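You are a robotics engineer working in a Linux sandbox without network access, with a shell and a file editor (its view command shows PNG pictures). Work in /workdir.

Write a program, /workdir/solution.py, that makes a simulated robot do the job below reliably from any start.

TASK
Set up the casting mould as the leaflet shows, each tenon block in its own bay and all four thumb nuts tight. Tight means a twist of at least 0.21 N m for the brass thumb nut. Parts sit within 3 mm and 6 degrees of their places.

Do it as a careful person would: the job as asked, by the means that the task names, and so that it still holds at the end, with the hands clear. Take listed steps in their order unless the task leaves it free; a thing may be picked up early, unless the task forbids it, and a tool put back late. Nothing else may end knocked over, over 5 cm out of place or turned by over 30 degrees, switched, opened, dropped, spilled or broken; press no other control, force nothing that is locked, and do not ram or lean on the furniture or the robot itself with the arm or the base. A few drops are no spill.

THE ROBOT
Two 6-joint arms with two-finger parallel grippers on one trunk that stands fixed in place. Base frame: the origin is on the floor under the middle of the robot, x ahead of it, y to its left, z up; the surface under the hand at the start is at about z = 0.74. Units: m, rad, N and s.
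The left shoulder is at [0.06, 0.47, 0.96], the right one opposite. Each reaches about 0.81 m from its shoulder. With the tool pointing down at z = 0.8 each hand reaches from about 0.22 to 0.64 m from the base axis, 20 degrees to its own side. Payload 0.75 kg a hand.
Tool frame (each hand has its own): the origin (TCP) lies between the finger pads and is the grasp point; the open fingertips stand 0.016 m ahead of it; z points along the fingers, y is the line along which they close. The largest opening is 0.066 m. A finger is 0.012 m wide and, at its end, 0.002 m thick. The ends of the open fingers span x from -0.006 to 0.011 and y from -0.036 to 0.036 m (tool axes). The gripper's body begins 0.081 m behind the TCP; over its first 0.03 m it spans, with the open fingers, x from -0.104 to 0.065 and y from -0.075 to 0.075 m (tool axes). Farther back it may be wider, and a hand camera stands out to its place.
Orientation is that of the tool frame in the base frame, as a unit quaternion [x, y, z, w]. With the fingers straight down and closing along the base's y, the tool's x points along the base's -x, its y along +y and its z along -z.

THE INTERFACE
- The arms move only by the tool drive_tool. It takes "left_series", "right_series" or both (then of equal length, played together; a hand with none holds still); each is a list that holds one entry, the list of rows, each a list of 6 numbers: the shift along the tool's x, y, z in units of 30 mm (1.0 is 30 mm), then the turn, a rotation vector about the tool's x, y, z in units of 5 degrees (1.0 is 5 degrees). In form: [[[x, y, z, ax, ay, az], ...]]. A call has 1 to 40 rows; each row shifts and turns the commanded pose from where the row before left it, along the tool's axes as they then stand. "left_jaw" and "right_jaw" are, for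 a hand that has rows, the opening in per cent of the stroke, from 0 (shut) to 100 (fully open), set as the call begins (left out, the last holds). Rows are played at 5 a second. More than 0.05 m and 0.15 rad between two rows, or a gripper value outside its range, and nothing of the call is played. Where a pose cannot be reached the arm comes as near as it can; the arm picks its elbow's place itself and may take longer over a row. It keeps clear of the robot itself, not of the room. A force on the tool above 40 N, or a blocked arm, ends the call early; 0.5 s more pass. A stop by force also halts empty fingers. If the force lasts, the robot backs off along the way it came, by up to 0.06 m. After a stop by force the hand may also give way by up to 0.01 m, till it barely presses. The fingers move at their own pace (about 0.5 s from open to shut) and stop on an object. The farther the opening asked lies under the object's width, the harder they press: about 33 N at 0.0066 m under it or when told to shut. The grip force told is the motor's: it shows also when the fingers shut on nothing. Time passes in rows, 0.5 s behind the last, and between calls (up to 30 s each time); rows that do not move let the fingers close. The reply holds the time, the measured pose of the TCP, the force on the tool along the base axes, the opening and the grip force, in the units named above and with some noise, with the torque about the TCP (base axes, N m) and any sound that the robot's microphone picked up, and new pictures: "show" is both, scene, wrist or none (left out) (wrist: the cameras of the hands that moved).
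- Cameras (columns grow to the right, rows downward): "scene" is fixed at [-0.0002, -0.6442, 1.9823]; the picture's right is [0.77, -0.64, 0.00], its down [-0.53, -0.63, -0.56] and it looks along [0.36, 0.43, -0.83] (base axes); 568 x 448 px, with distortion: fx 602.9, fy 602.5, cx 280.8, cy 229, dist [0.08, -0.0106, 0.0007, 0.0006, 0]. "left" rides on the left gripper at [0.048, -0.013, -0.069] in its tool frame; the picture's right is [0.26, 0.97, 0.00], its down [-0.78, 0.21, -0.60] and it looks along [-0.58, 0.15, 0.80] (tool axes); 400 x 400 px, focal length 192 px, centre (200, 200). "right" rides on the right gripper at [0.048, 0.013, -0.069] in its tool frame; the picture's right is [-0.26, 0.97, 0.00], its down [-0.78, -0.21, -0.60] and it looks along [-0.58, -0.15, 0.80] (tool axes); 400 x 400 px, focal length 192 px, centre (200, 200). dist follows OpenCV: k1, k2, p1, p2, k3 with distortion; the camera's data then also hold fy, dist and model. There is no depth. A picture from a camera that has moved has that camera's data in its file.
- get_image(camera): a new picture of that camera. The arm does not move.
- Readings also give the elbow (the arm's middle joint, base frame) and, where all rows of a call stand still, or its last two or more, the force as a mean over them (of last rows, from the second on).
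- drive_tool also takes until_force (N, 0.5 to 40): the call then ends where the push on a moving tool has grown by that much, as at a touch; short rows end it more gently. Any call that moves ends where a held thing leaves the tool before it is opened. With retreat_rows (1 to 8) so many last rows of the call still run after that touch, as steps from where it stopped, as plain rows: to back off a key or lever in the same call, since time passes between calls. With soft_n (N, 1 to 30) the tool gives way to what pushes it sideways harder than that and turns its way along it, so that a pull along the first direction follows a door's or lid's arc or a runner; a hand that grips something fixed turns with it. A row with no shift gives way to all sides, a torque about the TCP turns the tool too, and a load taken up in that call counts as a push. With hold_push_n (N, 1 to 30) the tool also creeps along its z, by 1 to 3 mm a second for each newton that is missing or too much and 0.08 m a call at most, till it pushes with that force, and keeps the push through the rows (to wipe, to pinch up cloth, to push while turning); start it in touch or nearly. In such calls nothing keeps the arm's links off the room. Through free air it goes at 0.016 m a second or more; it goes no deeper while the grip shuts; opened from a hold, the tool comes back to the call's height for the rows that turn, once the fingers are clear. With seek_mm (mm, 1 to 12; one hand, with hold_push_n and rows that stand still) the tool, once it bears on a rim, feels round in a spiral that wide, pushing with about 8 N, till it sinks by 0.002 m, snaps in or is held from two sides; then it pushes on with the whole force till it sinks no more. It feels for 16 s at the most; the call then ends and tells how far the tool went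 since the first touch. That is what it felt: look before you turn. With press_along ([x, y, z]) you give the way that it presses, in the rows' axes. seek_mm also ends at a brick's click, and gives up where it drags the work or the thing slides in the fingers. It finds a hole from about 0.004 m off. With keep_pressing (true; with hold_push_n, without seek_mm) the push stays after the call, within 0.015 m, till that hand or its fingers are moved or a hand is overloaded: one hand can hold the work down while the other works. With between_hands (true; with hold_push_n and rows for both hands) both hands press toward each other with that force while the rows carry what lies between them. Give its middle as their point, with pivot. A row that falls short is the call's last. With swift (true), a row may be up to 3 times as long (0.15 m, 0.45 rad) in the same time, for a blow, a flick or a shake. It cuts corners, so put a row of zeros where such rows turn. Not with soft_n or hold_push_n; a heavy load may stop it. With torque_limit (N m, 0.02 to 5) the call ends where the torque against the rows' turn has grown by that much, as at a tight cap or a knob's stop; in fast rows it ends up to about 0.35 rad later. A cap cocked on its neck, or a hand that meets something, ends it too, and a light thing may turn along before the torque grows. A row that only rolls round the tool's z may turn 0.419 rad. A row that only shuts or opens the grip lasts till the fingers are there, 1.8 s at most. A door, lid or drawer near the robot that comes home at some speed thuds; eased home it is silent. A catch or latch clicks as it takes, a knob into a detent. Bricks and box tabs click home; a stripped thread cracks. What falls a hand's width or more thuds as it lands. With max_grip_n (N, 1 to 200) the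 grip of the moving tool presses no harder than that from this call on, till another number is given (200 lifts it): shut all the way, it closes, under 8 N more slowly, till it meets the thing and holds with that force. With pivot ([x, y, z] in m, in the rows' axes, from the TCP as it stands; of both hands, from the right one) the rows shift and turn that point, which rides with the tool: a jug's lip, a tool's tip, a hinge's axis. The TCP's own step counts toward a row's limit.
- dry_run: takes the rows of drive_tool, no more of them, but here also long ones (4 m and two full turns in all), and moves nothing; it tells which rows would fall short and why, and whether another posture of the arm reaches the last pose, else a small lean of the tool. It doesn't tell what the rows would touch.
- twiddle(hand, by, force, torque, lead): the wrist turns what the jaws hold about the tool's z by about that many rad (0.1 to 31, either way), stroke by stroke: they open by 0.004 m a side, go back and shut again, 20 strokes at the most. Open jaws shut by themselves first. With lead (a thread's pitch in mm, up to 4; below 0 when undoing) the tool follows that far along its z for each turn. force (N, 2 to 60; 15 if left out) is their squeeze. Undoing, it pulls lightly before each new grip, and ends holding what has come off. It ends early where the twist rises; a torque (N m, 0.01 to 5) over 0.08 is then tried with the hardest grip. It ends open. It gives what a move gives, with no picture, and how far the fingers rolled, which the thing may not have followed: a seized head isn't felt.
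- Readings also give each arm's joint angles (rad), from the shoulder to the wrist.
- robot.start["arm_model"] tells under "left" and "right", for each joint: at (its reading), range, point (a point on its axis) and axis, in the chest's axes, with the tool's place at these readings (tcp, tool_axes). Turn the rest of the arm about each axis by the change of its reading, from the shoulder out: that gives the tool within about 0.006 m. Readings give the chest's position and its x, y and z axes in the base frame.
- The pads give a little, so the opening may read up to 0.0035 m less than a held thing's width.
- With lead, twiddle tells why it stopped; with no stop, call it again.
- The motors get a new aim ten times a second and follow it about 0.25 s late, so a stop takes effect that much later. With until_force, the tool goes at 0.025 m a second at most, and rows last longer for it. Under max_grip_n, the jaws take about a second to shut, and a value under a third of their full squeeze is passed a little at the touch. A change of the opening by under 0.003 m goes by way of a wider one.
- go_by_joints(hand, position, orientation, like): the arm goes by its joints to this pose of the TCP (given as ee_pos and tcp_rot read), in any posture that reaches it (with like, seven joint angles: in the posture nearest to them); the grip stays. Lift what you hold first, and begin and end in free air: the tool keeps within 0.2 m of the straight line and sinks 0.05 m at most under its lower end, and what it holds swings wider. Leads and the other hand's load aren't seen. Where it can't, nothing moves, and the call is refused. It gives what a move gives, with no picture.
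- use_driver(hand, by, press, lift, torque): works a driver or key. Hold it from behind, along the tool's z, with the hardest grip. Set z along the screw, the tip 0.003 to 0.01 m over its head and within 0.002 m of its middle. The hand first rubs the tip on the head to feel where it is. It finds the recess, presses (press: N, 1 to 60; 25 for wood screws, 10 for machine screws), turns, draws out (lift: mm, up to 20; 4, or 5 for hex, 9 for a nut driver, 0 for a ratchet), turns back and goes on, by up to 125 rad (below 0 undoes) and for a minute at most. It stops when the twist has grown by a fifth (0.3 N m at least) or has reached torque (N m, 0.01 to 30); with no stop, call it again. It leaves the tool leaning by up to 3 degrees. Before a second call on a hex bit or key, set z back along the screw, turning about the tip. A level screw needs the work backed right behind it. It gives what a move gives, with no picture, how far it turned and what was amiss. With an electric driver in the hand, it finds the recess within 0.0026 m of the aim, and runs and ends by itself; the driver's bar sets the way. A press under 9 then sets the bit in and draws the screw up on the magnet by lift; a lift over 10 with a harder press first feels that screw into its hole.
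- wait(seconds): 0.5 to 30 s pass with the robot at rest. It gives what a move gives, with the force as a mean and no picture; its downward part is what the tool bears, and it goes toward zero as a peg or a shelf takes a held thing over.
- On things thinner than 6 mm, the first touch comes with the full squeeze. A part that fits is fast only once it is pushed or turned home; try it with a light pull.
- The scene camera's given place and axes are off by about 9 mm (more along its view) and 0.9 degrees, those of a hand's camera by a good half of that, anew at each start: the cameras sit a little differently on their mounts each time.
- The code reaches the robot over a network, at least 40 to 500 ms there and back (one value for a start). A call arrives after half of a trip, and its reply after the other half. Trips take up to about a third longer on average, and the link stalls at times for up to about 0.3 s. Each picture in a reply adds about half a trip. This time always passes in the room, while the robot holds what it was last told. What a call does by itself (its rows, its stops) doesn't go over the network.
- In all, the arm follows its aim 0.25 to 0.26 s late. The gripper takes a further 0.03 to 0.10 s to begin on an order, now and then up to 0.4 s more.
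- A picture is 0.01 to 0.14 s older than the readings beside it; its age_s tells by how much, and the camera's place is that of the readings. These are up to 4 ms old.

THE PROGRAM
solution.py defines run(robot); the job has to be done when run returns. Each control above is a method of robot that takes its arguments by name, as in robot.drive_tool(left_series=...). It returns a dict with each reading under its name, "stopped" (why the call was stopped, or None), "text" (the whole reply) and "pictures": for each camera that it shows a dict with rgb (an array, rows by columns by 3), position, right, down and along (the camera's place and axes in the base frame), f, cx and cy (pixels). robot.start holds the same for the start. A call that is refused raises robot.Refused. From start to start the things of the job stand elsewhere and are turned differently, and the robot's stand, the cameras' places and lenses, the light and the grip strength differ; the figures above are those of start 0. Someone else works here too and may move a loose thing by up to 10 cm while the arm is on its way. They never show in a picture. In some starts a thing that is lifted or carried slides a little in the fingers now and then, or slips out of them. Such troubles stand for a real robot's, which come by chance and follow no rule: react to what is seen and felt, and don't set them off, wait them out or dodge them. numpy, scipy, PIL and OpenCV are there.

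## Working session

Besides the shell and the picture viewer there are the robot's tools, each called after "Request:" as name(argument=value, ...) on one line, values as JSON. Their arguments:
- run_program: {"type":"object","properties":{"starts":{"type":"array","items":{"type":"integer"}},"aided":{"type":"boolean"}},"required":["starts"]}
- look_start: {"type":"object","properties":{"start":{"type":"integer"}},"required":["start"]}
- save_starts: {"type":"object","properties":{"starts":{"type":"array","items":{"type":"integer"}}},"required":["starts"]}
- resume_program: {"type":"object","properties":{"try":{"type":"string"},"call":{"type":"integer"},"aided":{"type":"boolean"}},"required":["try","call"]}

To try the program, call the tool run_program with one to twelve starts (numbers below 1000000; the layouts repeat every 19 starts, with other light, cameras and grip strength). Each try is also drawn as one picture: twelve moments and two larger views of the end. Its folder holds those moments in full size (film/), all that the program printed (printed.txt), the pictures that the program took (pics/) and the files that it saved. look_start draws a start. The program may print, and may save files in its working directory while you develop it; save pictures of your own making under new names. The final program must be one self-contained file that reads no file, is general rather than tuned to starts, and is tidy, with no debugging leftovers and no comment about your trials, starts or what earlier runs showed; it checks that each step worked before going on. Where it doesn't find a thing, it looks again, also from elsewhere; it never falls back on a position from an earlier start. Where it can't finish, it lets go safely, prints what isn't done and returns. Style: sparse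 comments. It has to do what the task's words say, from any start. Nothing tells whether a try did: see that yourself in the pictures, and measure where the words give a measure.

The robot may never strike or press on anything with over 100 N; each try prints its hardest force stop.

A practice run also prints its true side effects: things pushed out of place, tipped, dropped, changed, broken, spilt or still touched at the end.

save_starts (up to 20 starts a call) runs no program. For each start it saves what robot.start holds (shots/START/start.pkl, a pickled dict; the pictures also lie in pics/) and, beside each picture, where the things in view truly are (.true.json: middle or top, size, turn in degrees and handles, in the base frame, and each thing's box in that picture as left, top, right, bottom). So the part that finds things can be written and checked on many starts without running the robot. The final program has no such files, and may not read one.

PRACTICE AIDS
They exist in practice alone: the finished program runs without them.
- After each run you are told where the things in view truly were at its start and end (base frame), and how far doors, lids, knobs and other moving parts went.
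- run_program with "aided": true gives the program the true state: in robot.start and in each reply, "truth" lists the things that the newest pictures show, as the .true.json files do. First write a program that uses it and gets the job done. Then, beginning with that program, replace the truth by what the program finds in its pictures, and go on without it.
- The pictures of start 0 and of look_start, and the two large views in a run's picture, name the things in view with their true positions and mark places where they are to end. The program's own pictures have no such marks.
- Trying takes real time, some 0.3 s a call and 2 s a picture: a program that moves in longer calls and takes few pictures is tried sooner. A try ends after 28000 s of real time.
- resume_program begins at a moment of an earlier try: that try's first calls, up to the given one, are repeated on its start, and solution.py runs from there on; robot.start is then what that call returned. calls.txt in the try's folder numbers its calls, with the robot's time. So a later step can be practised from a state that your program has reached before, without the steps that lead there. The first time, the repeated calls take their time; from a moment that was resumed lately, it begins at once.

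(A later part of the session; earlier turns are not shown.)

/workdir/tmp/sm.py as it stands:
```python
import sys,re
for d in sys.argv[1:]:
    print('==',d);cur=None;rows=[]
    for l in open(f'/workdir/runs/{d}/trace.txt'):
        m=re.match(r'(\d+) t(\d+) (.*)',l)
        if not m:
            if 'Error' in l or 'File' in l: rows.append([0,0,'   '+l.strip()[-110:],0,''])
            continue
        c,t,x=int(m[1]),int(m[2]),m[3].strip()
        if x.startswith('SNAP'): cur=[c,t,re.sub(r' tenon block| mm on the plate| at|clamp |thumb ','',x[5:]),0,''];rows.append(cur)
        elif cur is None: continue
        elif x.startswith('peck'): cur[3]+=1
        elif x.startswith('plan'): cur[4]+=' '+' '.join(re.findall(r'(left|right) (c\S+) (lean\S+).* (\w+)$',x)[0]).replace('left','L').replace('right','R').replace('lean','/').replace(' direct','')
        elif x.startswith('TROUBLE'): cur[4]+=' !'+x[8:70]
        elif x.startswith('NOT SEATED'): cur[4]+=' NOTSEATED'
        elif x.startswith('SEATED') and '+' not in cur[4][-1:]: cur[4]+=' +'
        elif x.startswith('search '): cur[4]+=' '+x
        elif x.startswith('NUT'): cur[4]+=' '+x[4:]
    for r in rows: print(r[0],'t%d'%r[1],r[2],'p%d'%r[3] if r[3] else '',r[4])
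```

Request:
run_program(starts=[20,21,22,23,24,25,26,27,28,29,30,31])

```text
start 20: the program ran to its end; ended at 1141 s after 513 calls; force stops 0; side effects: none; picture: runs/027_start20/film.png
truly, at the start (base frame, m): red tenon block middle [0.307, -0.15, 0.756], turned -5.0 degrees; green tenon block middle [0.391, -0.24, 0.768], turned 58.0 degrees; blue tenon block middle [0.521, -0.268, 0.768], turned -22.0 degrees; yellow end wall middle [0.581, 0.277, 0.775], turned -90.0 degrees; yellow end wall middle [0.628, 0.277, 0.775], turned -90.0 degrees; white bay wall middle [0.397, 0.277, 0.773], turned -90.0 degrees; white bay wall middle [0.442, 0.277, 0.773], turned -90.0 degrees; white bay wall middle [0.487, 0.277, 0.773], turned -90.0 degrees; white bay wall middle [0.532, 0.277, 0.773], turned -90.0 degrees; aluminium clamp bar middle [0.51, -0.127, 0.768], turned -90.0 degrees; aluminium clamp bar middle [0.51, -0.183, 0.768], turned -90.0 degrees; thick red washer middle [0.409, -0.327, 0.756], turned -58.0 degrees; thick red washer middle [0.497, -0.409, 0.744], turned 18.0 degrees; thick red washer middle [0.466, -0.333, 0.756], turned 65.0 degrees; thick red washer middle [0.425, -0.438, 0.744], turned -112.0 degrees; brass thumb nut middle [0.343, -0.377, 0.748], turned -104.0 degrees
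truly, at the end (base frame, m): red tenon block middle [0.45, 0.069, 0.785], turned 90.0 degrees; green tenon block middle [0.495, 0.068, 0.785], turned -90.0 degrees; blue tenon block middle [0.542, 0.069, 0.785], turned 90.0 degrees; yellow end wall middle [0.507, -0.095, 0.777], turned 180.0 degrees; yellow end wall middle [0.317, -0.028, 0.748], turned 90.0 degrees; white bay wall middle [0.518, 0.014, 0.795], turned 90.0 degrees; white bay wall middle [0.564, 0.011, 0.795], turned -91.0 degrees; white bay wall middle [0.426, 0.009, 0.795], turned -91.0 degrees; white bay wall middle [0.472, 0.014, 0.795], turned -90.0 degrees; aluminium clamp bar middle [0.51, -0.13, 0.768], turned -90.0 degrees; aluminium clamp bar middle [0.51, -0.183, 0.768], turned -90.0 degrees; thick red washer middle [0.409, -0.327, 0.756], turned -58.0 degrees; thick red washer middle [0.497, -0.409, 0.744], turned 18.0 degrees; thick red washer middle [0.466, -0.333, 0.756], turned 65.0 degrees; thick red washer middle [0.425, -0.438, 0.744], turned -112.0 degrees; brass thumb nut middle [0.343, -0.377, 0.748], turned -104.0 degrees
seated 4 stages [0, 0, 0, 0] troubles 4 cpu 316

start 21: the program ran to its end; ended at 262 s after 136 calls; force stops 0; side effects: none; picture: runs/027_start21/film.png
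truly, at the start (base frame, m): red tenon block middle [0.401, -0.195, 0.768], turned 93.0 degrees; green tenon block middle [0.46, -0.172, 0.768], turned -60.0 degrees; blue tenon block middle [0.701, -0.173, 0.756], turned -110.0 degrees; yellow end wall middle [0.581, 0.377, 0.775], turned -90.0 degrees; yellow end wall middle [0.629, 0.462, 0.775], turned -91.0 degrees; white bay wall middle [0.397, 0.377, 0.773], turned -90.0 degrees; white bay wall middle [0.442, 0.377, 0.773], turned -90.0 degrees; white bay wall middle [0.487, 0.377, 0.773], turned -90.0 degrees; white bay wall middle [0.532, 0.377, 0.773], turned -90.0 degrees; aluminium clamp bar middle [0.51, -0.027, 0.768], turned -90.0 degrees; aluminium clamp bar middle [0.562, -0.277, 0.746], turned 88.0 degrees; thick red washer middle [0.327, -0.14, 0.744], turned 8.0 degrees; thick red washer middle [0.539, -0.065, 0.756], turned -103.0 degrees; thick red washer middle [0.417, -0.097, 0.756], turned -11.0 degrees; thick red washer middle [0.564, -0.188, 0.756], turned -40.0 degrees; brass thumb nut middle [0.359, -0.024, 0.751], turned 128.0 degrees
truly, at the end (base frame, m): red tenon block middle [0.401, -0.195, 0.768], turned 93.0 degrees; green tenon block middle [0.46, -0.172, 0.768], turned -60.0 degrees; blue tenon block middle [0.31, 0.245, 0.756], turned -180.0 degrees; yellow end wall middle [0.581, 0.377, 0.775], turned -90.0 degrees; yellow end wall middle [0.629, 0.462, 0.775], turned -91.0 degrees; white bay wall middle [0.397, 0.377, 0.773], turned -90.0 degrees; white bay wall middle [0.442, 0.377, 0.773], turned -90.0 degrees; white bay wall middle [0.487, 0.377, 0.773], turned -90.0 degrees; white bay wall middle [0.532, 0.377, 0.773], turned -90.0 degrees; aluminium clamp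 bar middle [0.51, -0.027, 0.768], turned -90.0 degrees; aluminium clamp bar middle [0.562, -0.277, 0.746], turned 88.0 degrees; thick red washer middle [0.327, -0.14, 0.744], turned 8.0 degrees; thick red washer middle [0.539, -0.065, 0.756], turned -103.0 degrees; thick red washer middle [0.417, -0.097, 0.756], turned -11.0 degrees; thick red washer middle [0.564, -0.188, 0.756], turned -40.0 degrees; brass thumb nut middle [0.359, -0.024, 0.751], turned 128.0 degrees
seated 0 stages [0, 0, 0, 0] troubles 5 cpu 83

start 22: the program ran to its end; ended at 2704 s after 1184 calls; force stops 0; side effects: none; picture: runs/027_start22/film.png
truly, at the start (base frame, m): red tenon block middle [0.497, -0.4, 0.756], turned 165.0 degrees; green tenon block middle [0.31, -0.202, 0.756], turned -18.0 degrees; blue tenon block middle [0.349, -0.338, 0.762], turned 165.0 degrees; yellow end wall middle [0.581, 0.277, 0.775], turned -90.0 degrees; yellow end wall middle [0.628, 0.277, 0.775], turned -90.0 degrees; white bay wall middle [0.397, 0.277, 0.773], turned -90.0 degrees; white bay wall middle [0.442, 0.277, 0.773], turned -90.0 degrees; white bay wall middle [0.487, 0.277, 0.773], turned -90.0 degrees; white bay wall middle [0.532, 0.277, 0.773], turned -90.0 degrees; aluminium clamp bar middle [0.51, -0.127, 0.768], turned -90.0 degrees; aluminium clamp bar middle [0.51, -0.183, 0.768], turned -90.0 degrees; thick red washer middle [0.363, -0.153, 0.751], turned 21.0 degrees; thick red washer middle [0.412, -0.356, 0.756], turned -108.0 degrees; thick red washer middle [0.49, -0.325, 0.756], turned -70.0 degrees; thick red washer middle [0.337, -0.277, 0.744], turned -117.0 degrees; brass thumb nut middle [0.338, -0.055, 0.748], turned 172.0 degrees
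truly, at the end (base frame, m): red tenon block middle [0.442, 0.077, 0.785], turned 87.0 degrees; green tenon block middle [0.488, 0.075, 0.785], turned -93.0 degrees; blue tenon block middle [0.534, 0.073, 0.785], turned -93.0 degrees; yellow end wall middle [0.481, -0.055, 0.792], turned 177.0 degrees; yellow end wall middle [0.49, 0.111, 0.792], turned -3.0 degrees; white bay wall middle [0.508, 0.027, 0.795], turned 87.0 degrees; white bay wall middle [0.554, 0.025, 0.795], turned -93.0 degrees; white bay wall middle [0.417, 0.032, 0.795], turned -93.0 degrees; white bay wall middle [0.463, 0.029, 0.795], turned -93.0 degrees; aluminium clamp bar middle [0.488, 0.07, 0.822], turned -93.0 degrees; aluminium clamp bar middle [0.482, -0.014, 0.822], turned -93.0 degrees; thick red washer middle [0.583, 0.065, 0.832], turned 137.0 degrees; thick red washer middle [0.387, -0.009, 0.832], turned 30.0 degrees; thick red washer middle [0.578, -0.02, 0.832], turned 4.0 degrees; brass thumb nut middle [0.583, 0.065, 0.845], turned 112.0 degrees; brass thumb nut middle [0.578, -0.019, 0.845], turned 119.0 degrees
seated 19 stages [3, 3, 3, 3] troubles 0 cpu 147

start 23: the program ran to its end; ended at 2840 s after 1824 calls; force stops 0; side effects: none; picture: runs/027_start23/film.png
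truly, at the start (base frame, m): red tenon block middle [0.35, -0.262, 0.756], turned 158.0 degrees; green tenon block middle [0.425, -0.238, 0.768], turned -82.0 degrees; blue tenon block middle [0.561, -0.252, 0.768], turned -113.0 degrees; yellow end wall middle [0.631, 0.277, 0.775], turned -90.0 degrees; yellow end wall middle [0.678, 0.277, 0.775], turned -90.0 degrees; white bay wall middle [0.447, 0.277, 0.773], turned -90.0 degrees; white bay wall middle [0.492, 0.277, 0.773], turned -90.0 degrees; white bay wall middle [0.537, 0.277, 0.773], turned -90.0 degrees; white bay wall middle [0.582, 0.277, 0.773], turned -90.0 degrees; aluminium clamp bar middle [0.56, -0.127, 0.768], turned -90.0 degrees; aluminium clamp bar middle [0.665, -0.415, 0.746], turned -85.0 degrees; thick red washer middle [0.411, -0.355, 0.75], turned -130.0 degrees; thick red washer middle [0.326, -0.161, 0.744], turned 98.0 degrees; thick red washer middle [0.534, -0.173, 0.756], turned -130.0 degrees; thick red washer middle [0.337, 0.018, 0.744], turned 109.0 degrees; brass thumb nut middle [0.734, -0.262, 0.748], turned -41.0 degrees
truly, at the end (base frame, m): red tenon block middle [0.499, 0.068, 0.785], turned -90.0 degrees; yellow end wall middle [0.545, -0.061, 0.792], turned -180.0 degrees; yellow end wall middle [0.545, 0.105, 0.792], turned 0.0 degrees; white bay wall middle [0.614, 0.022, 0.795], turned -90.0 degrees; white bay wall middle [0.568, 0.022, 0.795], turned -90.0 degrees; white bay wall middle [0.476, 0.022, 0.795], turned -90.0 degrees; white bay wall middle [0.522, 0.022, 0.795], turned -90.0 degrees; aluminium clamp bar middle [0.545, 0.065, 0.822], turned -90.0 degrees; aluminium clamp bar middle [0.545, -0.019, 0.822], turned -90.0 degrees; thick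 red washer middle [0.356, -0.025, 0.751], turned -27.0 degrees; thick red washer middle [0.326, -0.161, 0.744], turned 98.0 degrees; thick red washer middle [0.534, -0.173, 0.756], turned -130.0 degrees; thick red washer middle [0.641, 0.064, 0.832], turned 71.0 degrees; brass thumb nut middle [0.734, -0.262, 0.748], turned -41.0 degrees; brass thumb nut middle [0.621, -0.314, 0.76], turned -91.0 degrees; brass thumb nut middle [0.382, 0.223, 0.748], turned 148.0 degrees
seated 10 stages [0, 0, 0, 0] troubles 7 cpu 365

start 24: the program ran to its end; ended at 430 s after 159 calls; force stops 0; side effects: none; picture: runs/027_start24/film.png
truly, at the start (base frame, m): red tenon block middle [0.424, -0.304, 0.756], turned 106.0 degrees; green tenon block middle [0.602, -0.299, 0.756], turned -129.0 degrees; blue tenon block middle [0.569, -0.199, 0.768], turned -168.0 degrees; yellow end wall middle [0.673, 0.186, 0.763], turned -93.0 degrees; yellow end wall middle [0.702, 0.443, 0.763], turned 69.0 degrees; white bay wall middle [0.397, 0.377, 0.773], turned -90.0 degrees; white bay wall middle [0.442, 0.377, 0.773], turned -90.0 degrees; white bay wall middle [0.487, 0.377, 0.773], turned -90.0 degrees; white bay wall middle [0.532, 0.377, 0.773], turned -90.0 degrees; aluminium clamp bar middle [0.268, -0.085, 0.746], turned 164.0 degrees; aluminium clamp bar middle [0.51, -0.083, 0.768], turned -90.0 degrees; thick red washer middle [0.498, -0.126, 0.756], turned -110.0 degrees; thick red washer middle [0.632, -0.234, 0.756], turned 160.0 degrees; thick red washer middle [0.724, -0.197, 0.744], turned -12.0 degrees; thick red washer middle [0.542, -0.269, 0.744], turned -44.0 degrees; brass thumb nut middle [0.32, -0.263, 0.748], turned -111.0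 degrees
truly, at the end (base frame, m): red tenon block middle [0.424, -0.304, 0.756], turned 106.0 degrees; green tenon block middle [0.272, 0.084, 0.756], turned -90.0 degrees; blue tenon block middle [0.541, 0.168, 0.785], turned 90.0 degrees; yellow end wall middle [0.673, 0.186, 0.763], turned -93.0 degrees; yellow end wall middle [0.702, 0.443, 0.763], turned 69.0 degrees; white bay wall middle [0.397, 0.377, 0.773], turned -90.0 degrees; white bay wall middle [0.442, 0.377, 0.773], turned -90.0 degrees; white bay wall middle [0.487, 0.377, 0.773], turned -90.0 degrees; white bay wall middle [0.532, 0.377, 0.773], turned -90.0 degrees; aluminium clamp bar middle [0.268, -0.085, 0.746], turned 164.0 degrees; aluminium clamp bar middle [0.51, -0.083, 0.768], turned -90.0 degrees; thick red washer middle [0.498, -0.126, 0.756], turned -110.0 degrees; thick red washer middle [0.632, -0.234, 0.756], turned 160.0 degrees; thick red washer middle [0.724, -0.197, 0.744], turned -12.0 degrees; thick red washer middle [0.542, -0.269, 0.744], turned -44.0 degrees; brass thumb nut middle [0.32, -0.263, 0.748], turned -111.0 degrees
seated 1 stages [0, 0, 0, 0] troubles 5 cpu 134

start 25: the program ran to its end; ended at 3301 s after 1733 calls; force stops 0; side effects: none; picture: runs/027_start25/film.png
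truly, at the start (base frame, m): red tenon block middle [0.333, -0.305, 0.756], turned 84.0 degrees; green tenon block middle [0.519, -0.177, 0.768], turned -40.0 degrees; blue tenon block middle [0.718, -0.184, 0.756], turned -59.0 degrees; yellow end wall middle [0.581, 0.327, 0.775], turned -90.0 degrees; yellow end wall middle [0.628, 0.327, 0.775], turned -90.0 degrees; white bay wall middle [0.397, 0.327, 0.773], turned -90.0 degrees; white bay wall middle [0.442, 0.327, 0.773], turned -90.0 degrees; white bay wall middle [0.487, 0.327, 0.773], turned -90.0 degrees; white bay wall middle [0.532, 0.327, 0.773], turned -90.0 degrees; aluminium clamp bar middle [0.51, -0.077, 0.768], turned -90.0 degrees; aluminium clamp bar middle [0.641, -0.398, 0.746], turned 96.0 degrees; thick red washer middle [0.376, -0.36, 0.744], turned 57.0 degrees; thick red washer middle [0.592, -0.14, 0.756], turned -159.0 degrees; thick red washer middle [0.229, -0.018, 0.744], turned -112.0 degrees; thick red washer middle [0.335, -0.225, 0.744], turned 11.0 degrees; brass thumb nut middle [0.445, -0.291, 0.76], turned 128.0 degrees
truly, at the end (base frame, m): red tenon block middle [0.449, 0.131, 0.785], turned 84.0 degrees; green tenon block middle [0.495, 0.127, 0.785], turned 85.0 degrees; blue tenon block middle [0.541, 0.123, 0.785], turned 85.0 degrees; yellow end wall middle [0.484, -0.002, 0.792], turned 175.0 degrees; yellow end wall middle [0.498, 0.163, 0.792], turned -5.0 degrees; white bay wall middle [0.559, 0.075, 0.795], turned -95.0 degrees; white bay wall middle [0.514, 0.079, 0.795], turned 85.0 degrees; white bay wall middle [0.423, 0.086, 0.795], turned -95.0 degrees; white bay wall middle [0.468, 0.082, 0.795], turned -95.0 degrees; aluminium clamp bar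 middle [0.487, 0.039, 0.822], turned -95.0 degrees; aluminium clamp bar middle [0.494, 0.123, 0.822], turned -95.0 degrees; thick red washer middle [0.399, 0.131, 0.833], turned 21.0 degrees; thick red washer middle [0.392, 0.047, 0.832], turned -115.0 degrees; thick red washer middle [0.59, 0.115, 0.832], turned -5.0 degrees; thick red washer middle [0.583, 0.03, 0.832], turned -102.0 degrees; brass thumb nut middle [0.399, 0.131, 0.845], turned 151.0 degrees
EXC TimeoutError('cap')
seated 18 stages [3, 2, 2, 3] troubles 4 cpu 344

start 26: the program ran to its end; ended at 3301 s after 1887 calls; force stops 0; side effects: none; picture: runs/027_start26/film.png
truly, at the start (base frame, m): red tenon block middle [0.378, -0.036, 0.756], turned 110.0 degrees; green tenon block middle [0.738, -0.293, 0.756], turned -76.0 degrees; blue tenon block middle [0.373, -0.219, 0.756], turned -4.0 degrees; yellow end wall middle [0.631, 0.277, 0.775], turned -90.0 degrees; yellow end wall middle [0.678, 0.277, 0.775], turned -90.0 degrees; white bay wall middle [0.447, 0.277, 0.773], turned -90.0 degrees; white bay wall middle [0.492, 0.277, 0.773], turned -90.0 degrees; white bay wall middle [0.537, 0.277, 0.773], turned -90.0 degrees; white bay wall middle [0.582, 0.277, 0.773], turned -90.0 degrees; aluminium clamp bar middle [0.56, -0.127, 0.768], turned -90.0 degrees; aluminium clamp bar middle [0.56, -0.183, 0.768], turned -90.0 degrees; thick red washer middle [0.504, -0.446, 0.744], turned 161.0 degrees; thick red washer middle [0.338, -0.346, 0.744], turned -175.0 degrees; thick red washer middle [0.599, -0.268, 0.756], turned 48.0 degrees; thick red washer middle [0.537, -0.387, 0.744], turned 57.0 degrees; brass thumb nut middle [0.372, -0.142, 0.748],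 turned 172.0 degrees
truly, at the end (base frame, m): red tenon block middle [0.5, 0.069, 0.785], turned 89.0 degrees; green tenon block middle [0.546, 0.068, 0.785], turned -91.0 degrees; blue tenon block middle [0.592, 0.067, 0.785], turned 89.0 degrees; yellow end wall middle [0.544, -0.062, 0.792], turned 179.0 degrees; yellow end wall middle [0.546, 0.104, 0.792], turned -1.0 degrees; white bay wall middle [0.614, 0.02, 0.795], turned -91.0 degrees; white bay wall middle [0.568, 0.021, 0.795], turned -91.0 degrees; white bay wall middle [0.522, 0.021, 0.795], turned -91.0 degrees; white bay wall middle [0.476, 0.022, 0.795], turned -91.0 degrees; aluminium clamp bar middle [0.544, -0.02, 0.822], turned -91.0 degrees; aluminium clamp bar middle [0.545, 0.063, 0.823], turned 89.0 degrees; thick red washer middle [0.45, 0.064, 0.834], turned 157.0 degrees; thick red washer middle [0.449, -0.019, 0.832], turned -23.0 degrees; thick red washer middle [0.64, -0.022, 0.832], turned 5.0 degrees; thick red washer middle [0.641, 0.063, 0.832], turned 51.0 degrees; brass thumb nut middle [0.448, -0.019, 0.846], turned 20.0 degrees
EXC TimeoutError('cap')
seated 16 stages [1, 1, 1, 1] troubles 4 cpu 358

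start 27: the program ran to its end; ended at 245 s after 136 calls; force stops 0; side effects: none; picture: runs/027_start27/film.png
truly, at the start (base frame, m): red tenon block middle [0.695, -0.321, 0.756], turned 145.0 degrees; green tenon block middle [0.581, -0.399, 0.756], turned -26.0 degrees; blue tenon block middle [0.336, -0.163, 0.756], turned 73.0 degrees; yellow end wall middle [0.581, 0.277, 0.775], turned -90.0 degrees; yellow end wall middle [0.628, 0.277, 0.775], turned -90.0 degrees; white bay wall middle [0.397, 0.277, 0.773], turned -90.0 degrees; white bay wall middle [0.442, 0.277, 0.773], turned -90.0 degrees; white bay wall middle [0.487, 0.277, 0.773], turned -90.0 degrees; white bay wall middle [0.532, 0.277, 0.773], turned -90.0 degrees; aluminium clamp bar middle [0.365, -0.242, 0.758], turned -91.0 degrees; aluminium clamp bar middle [0.51, -0.183, 0.768], turned -90.0 degrees; thick red washer middle [0.633, -0.442, 0.744], turned -23.0 degrees; thick red washer middle [0.463, -0.351, 0.756], turned 115.0 degrees; thick red washer middle [0.355, -0.304, 0.744], turned -109.0 degrees; thick red washer middle [0.331, -0.403, 0.744], turned -161.0 degrees; brass thumb nut middle [0.524, -0.395, 0.748], turned 117.0 degrees
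truly, at the end (base frame, m): red tenon block middle [0.695, -0.321, 0.756], turned 145.0 degrees; green tenon block middle [0.581, -0.399, 0.756], turned -26.0 degrees; blue tenon block middle [0.271, 0.309, 0.756], turned -150.0 degrees; yellow end wall middle [0.581, 0.277, 0.775], turned -90.0 degrees; yellow end wall middle [0.628, 0.277, 0.775], turned -90.0 degrees; white bay wall middle [0.397, 0.277, 0.773], turned -90.0 degrees; white bay wall middle [0.532, 0.277, 0.773], turned -90.0 degrees; aluminium clamp bar middle [0.365, -0.242, 0.758], turned -91.0 degrees; aluminium clamp bar middle [0.51, -0.183, 0.768], turned -90.0 degrees; thick red washer middle [0.633, -0.442, 0.744], turned -23.0 degrees; thick red washer middle [0.463, -0.351, 0.756], turned 115.0 degrees; thick red washer middle [0.355, -0.304, 0.744], turned -109.0 degrees; thick red washer middle [0.331, -0.403, 0.744], turned -161.0 degrees; brass thumb nut middle [0.524, -0.395, 0.748], turned 117.0 degrees; brass thumb nut middle [0.59, -0.234, 0.76], turned -5.0 degrees; brass thumb nut middle [0.358, 0.323, 0.751], turned -62.0 degrees
seated 0 stages [0, 0, 0, 0] troubles 5 cpu 43

start 28: the program ran to its end; ended at 3109 s after 1660 calls; force stops 0; side effects: none; picture: runs/027_start28/film.png
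truly, at the start (base frame, m): red tenon block middle [0.498, -0.389, 0.756], turned 122.0 degrees; green tenon block middle [0.354, -0.167, 0.756], turned -18.0 degrees; blue tenon block middle [0.553, -0.26, 0.768], turned -25.0 degrees; yellow end wall middle [0.631, 0.277, 0.775], turned -90.0 degrees; yellow end wall middle [0.678, 0.277, 0.775], turned -90.0 degrees; white bay wall middle [0.447, 0.277, 0.773], turned -90.0 degrees; white bay wall middle [0.492, 0.277, 0.773], turned -90.0 degrees; white bay wall middle [0.537, 0.277, 0.773], turned -90.0 degrees; white bay wall middle [0.582, 0.277, 0.773], turned -90.0 degrees; aluminium clamp bar middle [0.56, -0.127, 0.768], turned -90.0 degrees; aluminium clamp bar middle [0.56, -0.183, 0.768], turned -90.0 degrees; thick red washer middle [0.616, -0.266, 0.756], turned -166.0 degrees; thick red washer middle [0.65, -0.429, 0.744], turned -178.0 degrees; thick red washer middle [0.619, -0.355, 0.756], turned 3.0 degrees; thick red washer middle [0.704, -0.418, 0.744], turned -29.0 degrees; brass thumb nut middle [0.76, -0.331, 0.748], turned 38.0 degrees
truly, at the end (base frame, m): red tenon block middle [0.497, 0.07, 0.785], turned -89.0 degrees; green tenon block middle [0.543, 0.071, 0.785], turned 92.0 degrees; blue tenon block middle [0.588, 0.072, 0.785], turned 92.0 degrees; yellow end wall middle [0.545, -0.058, 0.792], turned -178.0 degrees; yellow end wall middle [0.541, 0.108, 0.792], turned 2.0 degrees; white bay wall middle [0.612, 0.027, 0.795], turned -89.0 degrees; white bay wall middle [0.566, 0.026, 0.795], turned -89.0 degrees; white bay wall middle [0.52, 0.024, 0.795], turned -89.0 degrees; white bay wall middle [0.474, 0.022, 0.795], turned -89.0 degrees; aluminium clamp bar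 middle [0.544, -0.018, 0.822], turned -89.0 degrees; aluminium clamp bar middle [0.542, 0.066, 0.822], turned 92.0 degrees; thick red washer middle [0.447, 0.063, 0.832], turned -163.0 degrees; thick red washer middle [0.637, 0.069, 0.832], turned -125.0 degrees; thick red washer middle [0.449, -0.02, 0.832], turned 39.0 degrees; thick red washer middle [0.64, -0.015, 0.832], turned -33.0 degrees; brass thumb nut middle [0.76, -0.331, 0.748], turned 38.0 degrees
seated 14 stages [0, 0, 0, 0] troubles 5 cpu 579

start 29: the program ran to its end; ended at 2560 s after 1671 calls; force stops 0; side effects: none; picture: runs/027_start29/film.png
truly, at the start (base frame, m): red tenon block middle [0.719, -0.271, 0.756], turned -163.0 degrees; green tenon block middle [0.378, -0.359, 0.756], turned 37.0 degrees; blue tenon block middle [0.319, -0.12, 0.756], turned 165.0 degrees; yellow end wall middle [0.581, 0.327, 0.775], turned -90.0 degrees; yellow end wall middle [0.628, 0.327, 0.775], turned -90.0 degrees; white bay wall middle [0.397, 0.327, 0.773], turned -90.0 degrees; white bay wall middle [0.442, 0.327, 0.773], turned -90.0 degrees; white bay wall middle [0.487, 0.327, 0.773], turned -90.0 degrees; white bay wall middle [0.532, 0.327, 0.773], turned -90.0 degrees; aluminium clamp bar middle [0.51, -0.077, 0.768], turned -90.0 degrees; aluminium clamp bar middle [0.51, -0.133, 0.768], turned -90.0 degrees; thick red washer middle [0.608, -0.4, 0.744], turned -130.0 degrees; thick red washer middle [0.578, -0.211, 0.756], turned 169.0 degrees; thick red washer middle [0.298, -0.27, 0.744], turned 107.0 degrees; thick red washer middle [0.251, -0.007, 0.744], turned 161.0 degrees; brass thumb nut middle [0.588, -0.323, 0.755], turned -179.0 degrees
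truly, at the end (base frame, m): red tenon block middle [0.451, 0.118, 0.785], turned -90.0 degrees; green tenon block middle [0.496, 0.118, 0.785], turned 89.0 degrees; blue tenon block middle [0.543, 0.117, 0.785], turned -90.0 degrees; yellow end wall middle [0.496, -0.012, 0.792], turned 180.0 degrees; yellow end wall middle [0.497, 0.154, 0.792], turned 0.0 degrees; white bay wall middle [0.565, 0.07, 0.795], turned -90.0 degrees; white bay wall middle [0.519, 0.071, 0.795], turned 90.0 degrees; white bay wall middle [0.427, 0.072, 0.795], turned -90.0 degrees; white bay wall middle [0.473, 0.071, 0.795], turned -90.0 degrees; aluminium clamp bar middle [0.496, 0.03, 0.822], turned -90.0 degrees; aluminium clamp bar middle [0.496, 0.114, 0.822], turned 90.0 degrees; thick red washer middle [0.308, -0.048, 0.744], turned 77.0 degrees; thick red washer middle [0.578, -0.211, 0.756], turned 169.0 degrees; thick red washer middle [0.298, -0.27, 0.744], turned 107.0 degrees; thick red washer middle [0.592, 0.113, 0.832], turned -105.0 degrees; brass thumb nut middle [0.588, -0.323, 0.755], turned -179.0 degrees
seated 11 stages [0, 0, 0, 0] troubles 5 cpu 329

start 30: the program ran to its end; ended at 1904 s after 966 calls; force stops 7, the hardest at 46 N; side effects: none; picture: runs/027_start30/film.png
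truly, at the start (base frame, m): red tenon block middle [0.534, -0.243, 0.768], turned -61.0 degrees; green tenon block middle [0.366, -0.164, 0.756], turned -8.0 degrees; blue tenon block middle [0.456, -0.249, 0.768], turned -7.0 degrees; yellow end wall middle [0.631, 0.277, 0.775], turned -90.0 degrees; yellow end wall middle [0.678, 0.277, 0.775], turned -90.0 degrees; white bay wall middle [0.447, 0.277, 0.773], turned -90.0 degrees; white bay wall middle [0.492, 0.277, 0.773], turned -90.0 degrees; white bay wall middle [0.537, 0.277, 0.773], turned -90.0 degrees; white bay wall middle [0.582, 0.277, 0.773], turned -90.0 degrees; aluminium clamp bar middle [0.56, -0.127, 0.768], turned -90.0 degrees; aluminium clamp bar middle [0.56, -0.183, 0.768], turned -90.0 degrees; thick red washer middle [0.61, -0.418, 0.744], turned 44.0 degrees; thick red washer middle [0.603, -0.225, 0.756], turned 40.0 degrees; thick red washer middle [0.515, -0.436, 0.744], turned 92.0 degrees; thick red washer middle [0.411, -0.181, 0.751], turned 90.0 degrees; brass thumb nut middle [0.711, -0.383, 0.748], turned 50.0 degrees
truly, at the end (base frame, m): red tenon block middle [0.498, 0.054, 0.785], turned 94.0 degrees; green tenon block middle [0.544, 0.057, 0.785], turned 93.0 degrees; blue tenon block middle [0.59, 0.06, 0.785], turned 94.0 degrees; yellow end wall middle [0.552, -0.072, 0.792], turned -176.0 degrees; yellow end wall middle [0.541, 0.094, 0.792], turned 4.0 degrees; white bay wall middle [0.569, 0.012, 0.795], turned -86.0 degrees; white bay wall middle [0.523, 0.01, 0.795], turned 94.0 degrees; white bay wall middle [0.478, 0.006, 0.795], turned -86.0 degrees; white bay wall middle [0.615, 0.016, 0.795], turned -86.0 degrees; aluminium clamp bar middle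 [0.548, -0.031, 0.822], turned -87.0 degrees; aluminium clamp bar middle [0.543, 0.052, 0.822], turned -87.0 degrees; thick red washer middle [0.61, -0.418, 0.744], turned 44.0 degrees; thick red washer middle [0.603, -0.225, 0.756], turned 40.0 degrees; thick red washer middle [0.515, -0.436, 0.744], turned 92.0 degrees; thick red washer middle [0.36, -0.097, 0.744], turned -71.0 degrees; brass thumb nut middle [0.711, -0.383, 0.748], turned 50.0 degrees
seated 9 stages [0, 0, 0, 0] troubles 10 cpu 328

start 31: the program ran to its end; ended at 1173 s after 513 calls; force stops 1, the hardest at 40 N; side effects: none; picture: runs/027_start31/film.png
truly, at the start (base frame, m): red tenon block middle [0.409, -0.255, 0.768], turned 119.0 degrees; green tenon block middle [0.513, -0.355, 0.756], turned 79.0 degrees; blue tenon block middle [0.585, -0.191, 0.768], turned 163.0 degrees; yellow end wall middle [0.581, 0.327, 0.775], turned -90.0 degrees; yellow end wall middle [0.628, 0.327, 0.775], turned -90.0 degrees; white bay wall middle [0.397, 0.327, 0.773], turned -90.0 degrees; white bay wall middle [0.442, 0.327, 0.773], turned -90.0 degrees; white bay wall middle [0.487, 0.327, 0.773], turned -90.0 degrees; white bay wall middle [0.532, 0.327, 0.773], turned -90.0 degrees; aluminium clamp bar middle [0.51, -0.077, 0.768], turned -90.0 degrees; aluminium clamp bar middle [0.295, 0.055, 0.746], turned 170.0 degrees; thick red washer middle [0.374, -0.172, 0.756], turned 174.0 degrees; thick red washer middle [0.329, -0.326, 0.744], turned -158.0 degrees; thick red washer middle [0.246, -0.23, 0.744], turned 65.0 degrees; thick red washer middle [0.361, -0.079, 0.751], turned -89.0 degrees; brass thumb nut middle [0.572, -0.278, 0.76], turned 19.0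 degrees
truly, at the end (base frame, m): green tenon block middle [0.496, 0.12, 0.785], turned 91.0 degrees; yellow end wall middle [0.31, 0.034, 0.748], turned -89.0 degrees; white bay wall middle [0.565, 0.074, 0.795], turned 91.0 degrees; white bay wall middle [0.427, 0.069, 0.795], turned -89.0 degrees; white bay wall middle [0.475, 0.072, 0.795], turned -88.0 degrees; white bay wall middle [0.52, 0.073, 0.795], turned -89.0 degrees; aluminium clamp bar middle [0.51, -0.078, 0.768], turned -89.0 degrees; thick red washer middle [0.374, -0.172, 0.756], turned 174.0 degrees; thick red washer middle [0.329, -0.326, 0.744], turned -158.0 degrees; thick red washer middle [0.246, -0.23, 0.744], turned 65.0 degrees; thick red washer middle [0.361, -0.079, 0.751], turned -89.0 degrees; brass thumb nut middle [0.572, -0.278, 0.76], turned 19.0 degrees; brass thumb nut middle [0.618, -0.346, 0.748], turned -117.0 degrees; brass thumb nut middle [0.704, 0.355, 0.748], turned -99.0 degrees; brass thumb nut middle [0.321, 0.369, 0.748], turned 104.0 degrees
seated 8 stages [0, 0, 0, 0] troubles 4 cpu 253
```

```bash
cd /workdir; python3 tmp/sm.py 027_start{20,21,22,23,24,27} | cut -c1-420
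```

```text
== 027_start20
29 t46 blue (46, 47)   R c2.5 /0 stop
47 t93 blue (46, 47) p1  L c0.5 /20 +
68 t133 green (0, 47) p1  R c2.5 /40 +
87 t172 red (-46, 47) p1  L c0.7 /30 +
106 t212 end wall (0, -83)   L c2.4 /0 stop
123 t254 end wall (0, -83) p1  R c0.3 /20 +
147 t302 end wall (0, 83) p1  L c1.1 /20 +
174 t351 bay wall (69, 0) p1  L c1.9 /50 +
200 t396 bay wall (23, 0) p1  L c0.8 /30 +
229 t456 bay wall (-23, 0) p1  L c0.4 /20 +
258 t509 bay wall (-69, 0) p2  L c0.2 /10 NOTSEATED
298 t573 bay wall (-69, 0) p1  L c0.3 /13 L c0.2 /12 NOTSEATED
326 t619 bay wall (-69, 0) p1  L c0.2 /9 L c0.2 /15 NOTSEATED
354 t658 bay wall (-69, 0) p1  L c0.2 /11 L c0.3 /8 L c0.3 /10 NOTSEATED
385 t700 bay wall (-69, 0) p1  L c0.3 /10 +
411 t736 bar (0, 42)   R c2.7 /50 !the fingers did not get down round the clamp bar NOTSEATED NOTSEATED NOTSEATED
425 t770 end wall (0, -83)   L c17.6 /26 stop L c17.9 /28 stop !the fingers did not close on the end wall NOTSEATED
443 t867 end wall (0, -83)   L c17.4 /24 stop !the fingers did not get down round the end wall
459 t934 end wall (0, -83)   L c17.9 /58 stop
478 t1007 end wall (0, -83)   R c3.5 /40 stop !no clear way for the right arm NOTSEATED
484 t1056 end wall (0, -83)   L c16.3 /6 stop
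511 t1131 end  
== 027_start21
29 t42 blue (46, 47)   R c17.0 /53 stop
45 t102 blue (46, 47)   L c2.7 /41 !no clear way for the left arm
63 t145 blue (46, 47)   L c1.5 /40 !no clear way for the left arm
82 t174 blue (46, 47)   L c1.5 /40 !no clear way for the left arm
100 t203 blue (46, 47)   L c1.5 /40 !no clear way for the left arm
118 t231 blue (46, 47)   L c1.5 /40 !no clear way for the left arm
126 t241 end  
== 027_start22
29 t51 blue (46, 47)   R c2.7 /12 stop
47 t98 blue (46, 47) p1  L c0.5 /20 +
67 t139 green (0, 47) p1  R c1.8 /40 +
86 t177 red (-46, 47) p1  R c1.4 /30 +
107 t217 end wall (0, -83)   L c2.3 /0 stop
126 t269 end wall (0, -83) p1  R c0.3 /10 +
150 t317 end wall (0, 83) p1  L c1.1 /20 +
174 t364 bay wall (69, 0) p1  L c1.9 /40 +
200 t413 bay wall (23, 0) p1  L c0.8 /30 +
227 t472 bay wall (-23, 0) p1  L c0.4 /20 +
252 t521 bay wall (-69, 0) p1  L c0.2 /10 +
279 t572 bar (0, 42) p1  R c2.6 /50 +
309 t630 bar (0, -42) p1  R c0.8 /20 +
341 t693 washer (96, 42) p1  L c2.3 /29 +
372 t756 washer (96, -42) p1  R c1.2 /35 +
403 t816 washer (-96, 42) p1  R c0.7 /20 +
432 t870 washer (-96, -42) p1  R c0.3 /1 +
460 t922 nut (96, 42) p3  L c0.7 /30 +
504 t1006 run nut (96, 42)   L /40 arc90
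563 t1203 nut (96, -42) p5  R c1.0 /40 +
622 t1311 run nut (96, -42)   R /44 arc75
693 t1528 nut (-96, 42) p1  L c0.0 /5 +
716 t1573 run nut (-96, 42)   L /0 arc180
752 t1733 nut (-96, -42) p9  L c0.3 /15 +
842 t1892 run nut (-96, -42)   R /0 arc180
874 t2042 tighten nut (96, 42)   L /44 arc105 twist 0.24
954 t2205 tighten nut (-96, -42)   R /0 arc180 twist 0.26
1019 t2345 tighten nut (96, -42)   R /48 arc90 twist 0.44
1048 t2404 tighten nut (-96, 42)   L /0 arc180 twist 0.35
1083 t2480 tighten nut (96, 42)   L /44 arc105 twist 0.28
1129 t2575 tighten nut (-96, -42)   R /0 arc180 twist 0.32
1150 t2626 tighten nut (96, -42)   R /48 arc90 twist 0.45
1164 t2655 tighten nut (-96, 42)   L /0 arc180 twist 0.40
1182 t2695 end  
== 027_start23
29 t40 blue (46, 47)   R c2.9 /0 stop
51 t88 blue (46, 47) p1  L c0.9 /30 +
77 t135 green (0, 47)   R c2.9 /0 stop
93 t167 green (0, 47) p3  L c0.9 /30 +
129 t228 red (-46, 47)   R c2.5 /0 stop
147 t266 red (-46, 47) p5  L c0.5 /20 NOTSEATED
193 t338 red (-46, 47)   L c0.3 /15 !the left arm stopped in row 5 (left hand): the held thing left
209 t366 red (-46, 47) p1  L c0.3 /10 +
229 t394 end wall (0, -83)   L c3.4 /10 stop
246 t431 end wall (0, -83) p1  R c0.6 /30 +
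272 t476 end wall (0, 83) p2  L c2.8 /31 +
306 t528 bay wall (69, 0) p5  L c4.0 /50 +
363 t624 bay wall (23, 0) p4  L c1.6 /50 +
417 t689 bay wall (-23, 0)   L c0.7 /30 !the bay wall has slipped out of the fingers
432 t720 bay wall (-23, 0) p1  L c0.8 /30 +
461 t767 bay wall (-69, 0) p1  L c0.4 /20 +
492 t814 bar (0, 42)   R c4.3 /40 stop
511 t867 bar (0, 42) p1  L c0.7 /30 +
542 t915 bar (0, -42) p2  R c1.8 /30 +
582 t979 washer (96, 42) p1  L c1.6 /40 +
610 t1030 washer (96, -42)   R c2.1 /29 !the washer cannot be put in as it is held NOTSEATED search green tenon block
752 t1260 green (0, 47)   search green tenon block !no green tenon block is found within reach NOTSEATED search green tenon block
995 t1619 green (0, 47)   search green tenon block !no green tenon block is found within reach search green tenon block
1239 t1963 green (0, 47)   search green tenon block L c19.1 /21 stop search green tenon block !no green tenon block is found within reach search green tenon block
1587 t2490 green (0, 47)   search green tenon block !no green tenon block is found within reach search green tenon block
1822 t2834 end  
== 027_start24
29 t41 blue (46, 47)   R c2.3 /10 stop
45 t86 blue (46, 47) p1  L c0.2 /10 +
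65 t125 green (0, 47)   R c2.2 /10 stop
83 t163 green (0, 47)   L c0.1 /0 L c3.7 /0 stop L c0.1 /0 L c3.7 /0 stop L c0.1 /0 !the green tenon block is not where it seemed to be
99 t216 green (0, 47)   L c3.7 /0 stop L c0.1 /0 L c3.7 /0 stop L c0.1 /0 L c3.7 /0 stop !the green tenon block is not where it seemed to be
115 t275 green (0, 47)   L c0.1 /0 L c3.7 /0 stop L c0.1 /0 L c3.7 /0 stop L c0.1 /0 !the green tenon block is not where it seemed to be
131 t327 green (0, 47)   L c3.7 /0 stop L c0.1 /0 L c3.7 /0 stop L c0.1 /0 L c3.7 /0 stop !the green tenon block is not where it seemed to be
147 t385 green (0, 47)   L c0.1 /0 L c3.7 /0 stop L c0.1 /0 L c3.7 /0 stop L c0.1 /0 !the green tenon block is not where it seemed to be
158 t425 end  
== 027_start27
29 t44 blue (46, 47)   R c3.4 /10 stop
46 t88 blue (46, 47)   L c1.2 /40 !no clear way for the left arm
64 t127 blue (46, 47)   L c1.2 /40 !no clear way for the left arm
82 t156 blue (46, 47)   L c1.2 /40 !no clear way for the left arm
100 t184 blue (46, 47)   L c1.2 /40 !no clear way for the left arm
117 t212 blue (46, 47)   L c1.2 /40 !no clear way for the left arm
127 t225 end  
```

```bash
cd /workdir; python3 tmp/sm.py 027_start{25,26,28,29,30,31} | grep -v -E "^[0-9]+ t[0-9]+ [a-z ]+\([-0-9, ]+\) p[12]  [LR] c[0-9.]+ /[0-9]+ \+$" | sed -e 's/tenon block//g; s/is found within reach/found/g; s/thumb nut/nut/g' | cut -c1-300
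```

```text
== 027_start25
29 t41 blue (46, 47)   R c3.6 /40 stop
66 t119 green (0, 47)   R c2.1 /0 stop R c2.1 /0 stop
102 t189 red (-46, 47)   R c2.2 /10 stop
136 t250 end wall (0, -83) p3  L c2.5 /41 +
303 t516 bar (0, 42)   R c2.2 /10 stop
413 t709 washer (96, -42)   R c3.6 /5 stop
559 t952 run nut (96, 42)   L /48 arc120
625 t1176 run nut (96, -42)   L /48 arc68
730 t1464 run nut (-96, 42)   L /0 arc180
786 t1646 run nut (-96, -42)   L /4 arc180
818 t1788 tighten nut (96, 42)   L /36 arc105 twist 0.36
859 t1865 tighten nut (-96, -42)   L /0 arc180 twist 0.27
918 t1968 tighten nut (96, -42)   L /48 arc68 twist 0.32
957 t2051 tighten nut (-96, 42)   L /0 arc180 twist 0.32
999 t2124 tighten nut (96, 42)   L /48 arc120 twist 0.33
1014 t2156 tighten nut (-96, -42)   L /0 arc180 twist 0.36
1029 t2186 tighten nut (96, -42)   L /44 arc75 !the left arm stopped in row 9 (left hand): the held thing left NOTSEATED search green 
1100 t2310 green (0, 47)   L c16.4 /6 stop search green  !no green  found search green 
1340 t2712 green (0, 47)   search green  !no green  found search green 
1579 t3067 green (0, 47)   search green  !no green  found search green 
0 t0    File "solution.py", line 2393, in g  
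0 t0    File "solution.py", line 2275, in search  
0 t0    File "solution.py", line 2261, in look_at  
0 t0    File "solution.py", line 2393, in g  
0 t0    File "solution.py", line 1894, in look  
0 t0    File "solution.py", line 1432, in picture  
0 t0    File "solution.py", line 2377, in f  
0 t0    if s.time>G.get('cap',9e9): raise TimeoutError('cap')  
0 t0    TimeoutError: cap  
== 027_start26
29 t39 blue (46, 47)   R c3.0 /0 stop
48 t78 blue (46, 47) p1  L c1.0 /40 !the blue  cannot be put in as it is held
98 t161 green (0, 47)   R c4.8 /40 stop
156 t265 end wall (0, -83)   L c3.3 /30 stop
340 t574 bar (0, 42)   R c2.7 /10 stop
420 t714 washer (96, 42)   R c4.8 /5 stop
594 t1040 run nut (96, 42)   L /48 arc60
705 t1280 run nut (96, -42)   R /56 arc45
825 t1582 run nut (-96, 42)   L /0 arc180
887 t1754 run nut (-96, -42)   R /24 arc150
932 t1927 tighten nut (96, 42)   L /48 arc60 !the twist gets no higher than 0.11 N m NOTSEATED NOTSEATED NOTSEATED search green 
1137 t2242 green (0, 47)   search green  !no green  found search green  search washer
1492 t2739 green (0, 47)   search green  !no green  found search green  search washer
1844 t3242 green (0, 47)   search green 
0 t0    File "solution.py", line 2393, in g  
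0 t0    File "solution.py", line 2275, in search  
0 t0    File "solution.py", line 2261, in look_at  
0 t0    File "solution.py", line 2393, in g  
0 t0    File "solution.py", line 1894, in look  
0 t0    File "solution.py", line 1432, in picture  
0 t0    File "solution.py", line 2377, in f  
0 t0    if s.time>G.get('cap',9e9): raise TimeoutError('cap')  
0 t0    TimeoutError: cap  
== 027_start28
29 t44 blue (46, 47)   R c3.2 /0 stop
65 t123 green (0, 47)   R c2.8 /0 stop
108 t213 red (-46, 47)   R c2.5 /0 stop
145 t294 end wall (0, -83)   L c4.0 /30 stop
189 t399 end wall (0, 83)   L c16.8 /35 stop
341 t704 bar (0, 42)   R c2.8 /10 stop
418 t853 washer (96, 42)   R c3.7 /5 stop R c3.7 /4 stop R c3.8 /10 stop
605 t1327 run nut (96, 42)   L /52 arc60 !the nut does not show on its stud NOTSEATED search green 
787 t1716 green (0, 47)   search green  !no green  found search green 
1020 t2087 green (0, 47)   search green  !no green  found search green 
1253 t2453 green (0, 47)   search green  !no green  found NOTSEATED search green 
1487 t2829 green (0, 47)   search green  !no green  found search green 
1658 t3100 end  
== 027_start29
48 t79 green (0, 47)   R c2.1 /0 stop
86 t148 red (-46, 47)   R c2.7 /30 stop
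166 t288 bay wall (69, 0) p3  L c1.8 /40 +
304 t497 bar (0, 42)   R c2.2 /0 stop
419 t696 washer (96, -42)   R c4.0 /0 stop
437 t756 washer (96, -42) p13  L c1.9 /35 !the washer does not go in NOTSEATED search green 
679 t1125 green (0, 47)   search green  L c21.5 /11 stop search green  !no green  found search green 
961 t1570 green (0, 47)   search green  !no green  found search green 
1197 t1897 green (0, 47)   search green  !no green  found search green 
1433 t2222 green (0, 47)   search green  !no green  found search green 
1669 t2554 end  
== 027_start30
29 t45 blue (46, 47)   R c3.1 /0 stop
64 t123 green (0, 47) p4  L c2.8 /40 !the left arm stopped in row 10 (left hand): FORCE 46 N (the re !the left arm stopped in row 4 (left hand): FORCE 45 N (the rea !the left arm stopped in row 10 (left hand): FORCE 43 N (the re !the left arm stopped in row 6 (left hand): FORCE 41 N (the rea
128 t236 green (0, 47) p4  L c1.5 /50 !the left arm stopped in row 3 (left hand): FORCE 40 N (the rea !the left arm stopped in row 6 (left hand): FORCE 40 N (the rea
204 t377 red (-46, 47)   R c2.5 /0 stop
222 t420 red (-46, 47) p1  L c0.5 /30 L c0.5 /20 +
244 t463 end wall (0, -83)   L c3.4 /30 stop
285 t545 end wall (0, 83)   L c6.7 /31 stop
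513 t974 washer (96, 42)   R c4.8 /46 stop
530 t1044 washer (96, 42)   L c3.1 /35 !the left arm stopped in row 1 (left hand): FORCE 40 N (the rea NOTSEATED NOTSEATED search bay wall
663 t1285 green (0, 47)   !no green  found search bay wall
784 t1509 green (0, 47)   !no green  found search bay wall
841 t1627 green (0, 47)   L c21.6 /23 stop L c21.5 /29 stop L c21.2 /16 stop search green  !no green  found
964 t1896 end  
== 027_start31
29 t49 blue (46, 47)   R c2.6 /10 stop
67 t136 green (0, 47)   R c2.7 /0 stop
100 t203 red (-46, 47)   R c2.6 /0 stop
328 t646 bar (0, -42)   R c1.5 /40 !the fingers did not get down round the clamp bar NOTSEATED
342 t677 end wall (0, -83)   R c16.7 /17 stop R c16.6 /9 stop !the fingers did not close on the end wall
361 t759 end wall (0, -83)   R c16.4 /19 stop search end wall R c3.6 /10 stop
387 t846 end wall (0, -83) p1  R c0.9 /30 !the right arm stopped in row 10 (right hand): FORCE 40 N (the  !the end wall cannot be put in as it is held NOTSEATED search nut
447 t963 end wall (0, -83)   L c16.2 /5 stop
463 t1015 end wall (0, -83)   L c16.3 /5 stop
480 t1067 end wall (0, -83)   L c16.2 /12 stop
496 t1119 end wall (0, -83)   L c16.2 /10 stop
512 t1169 end  
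```

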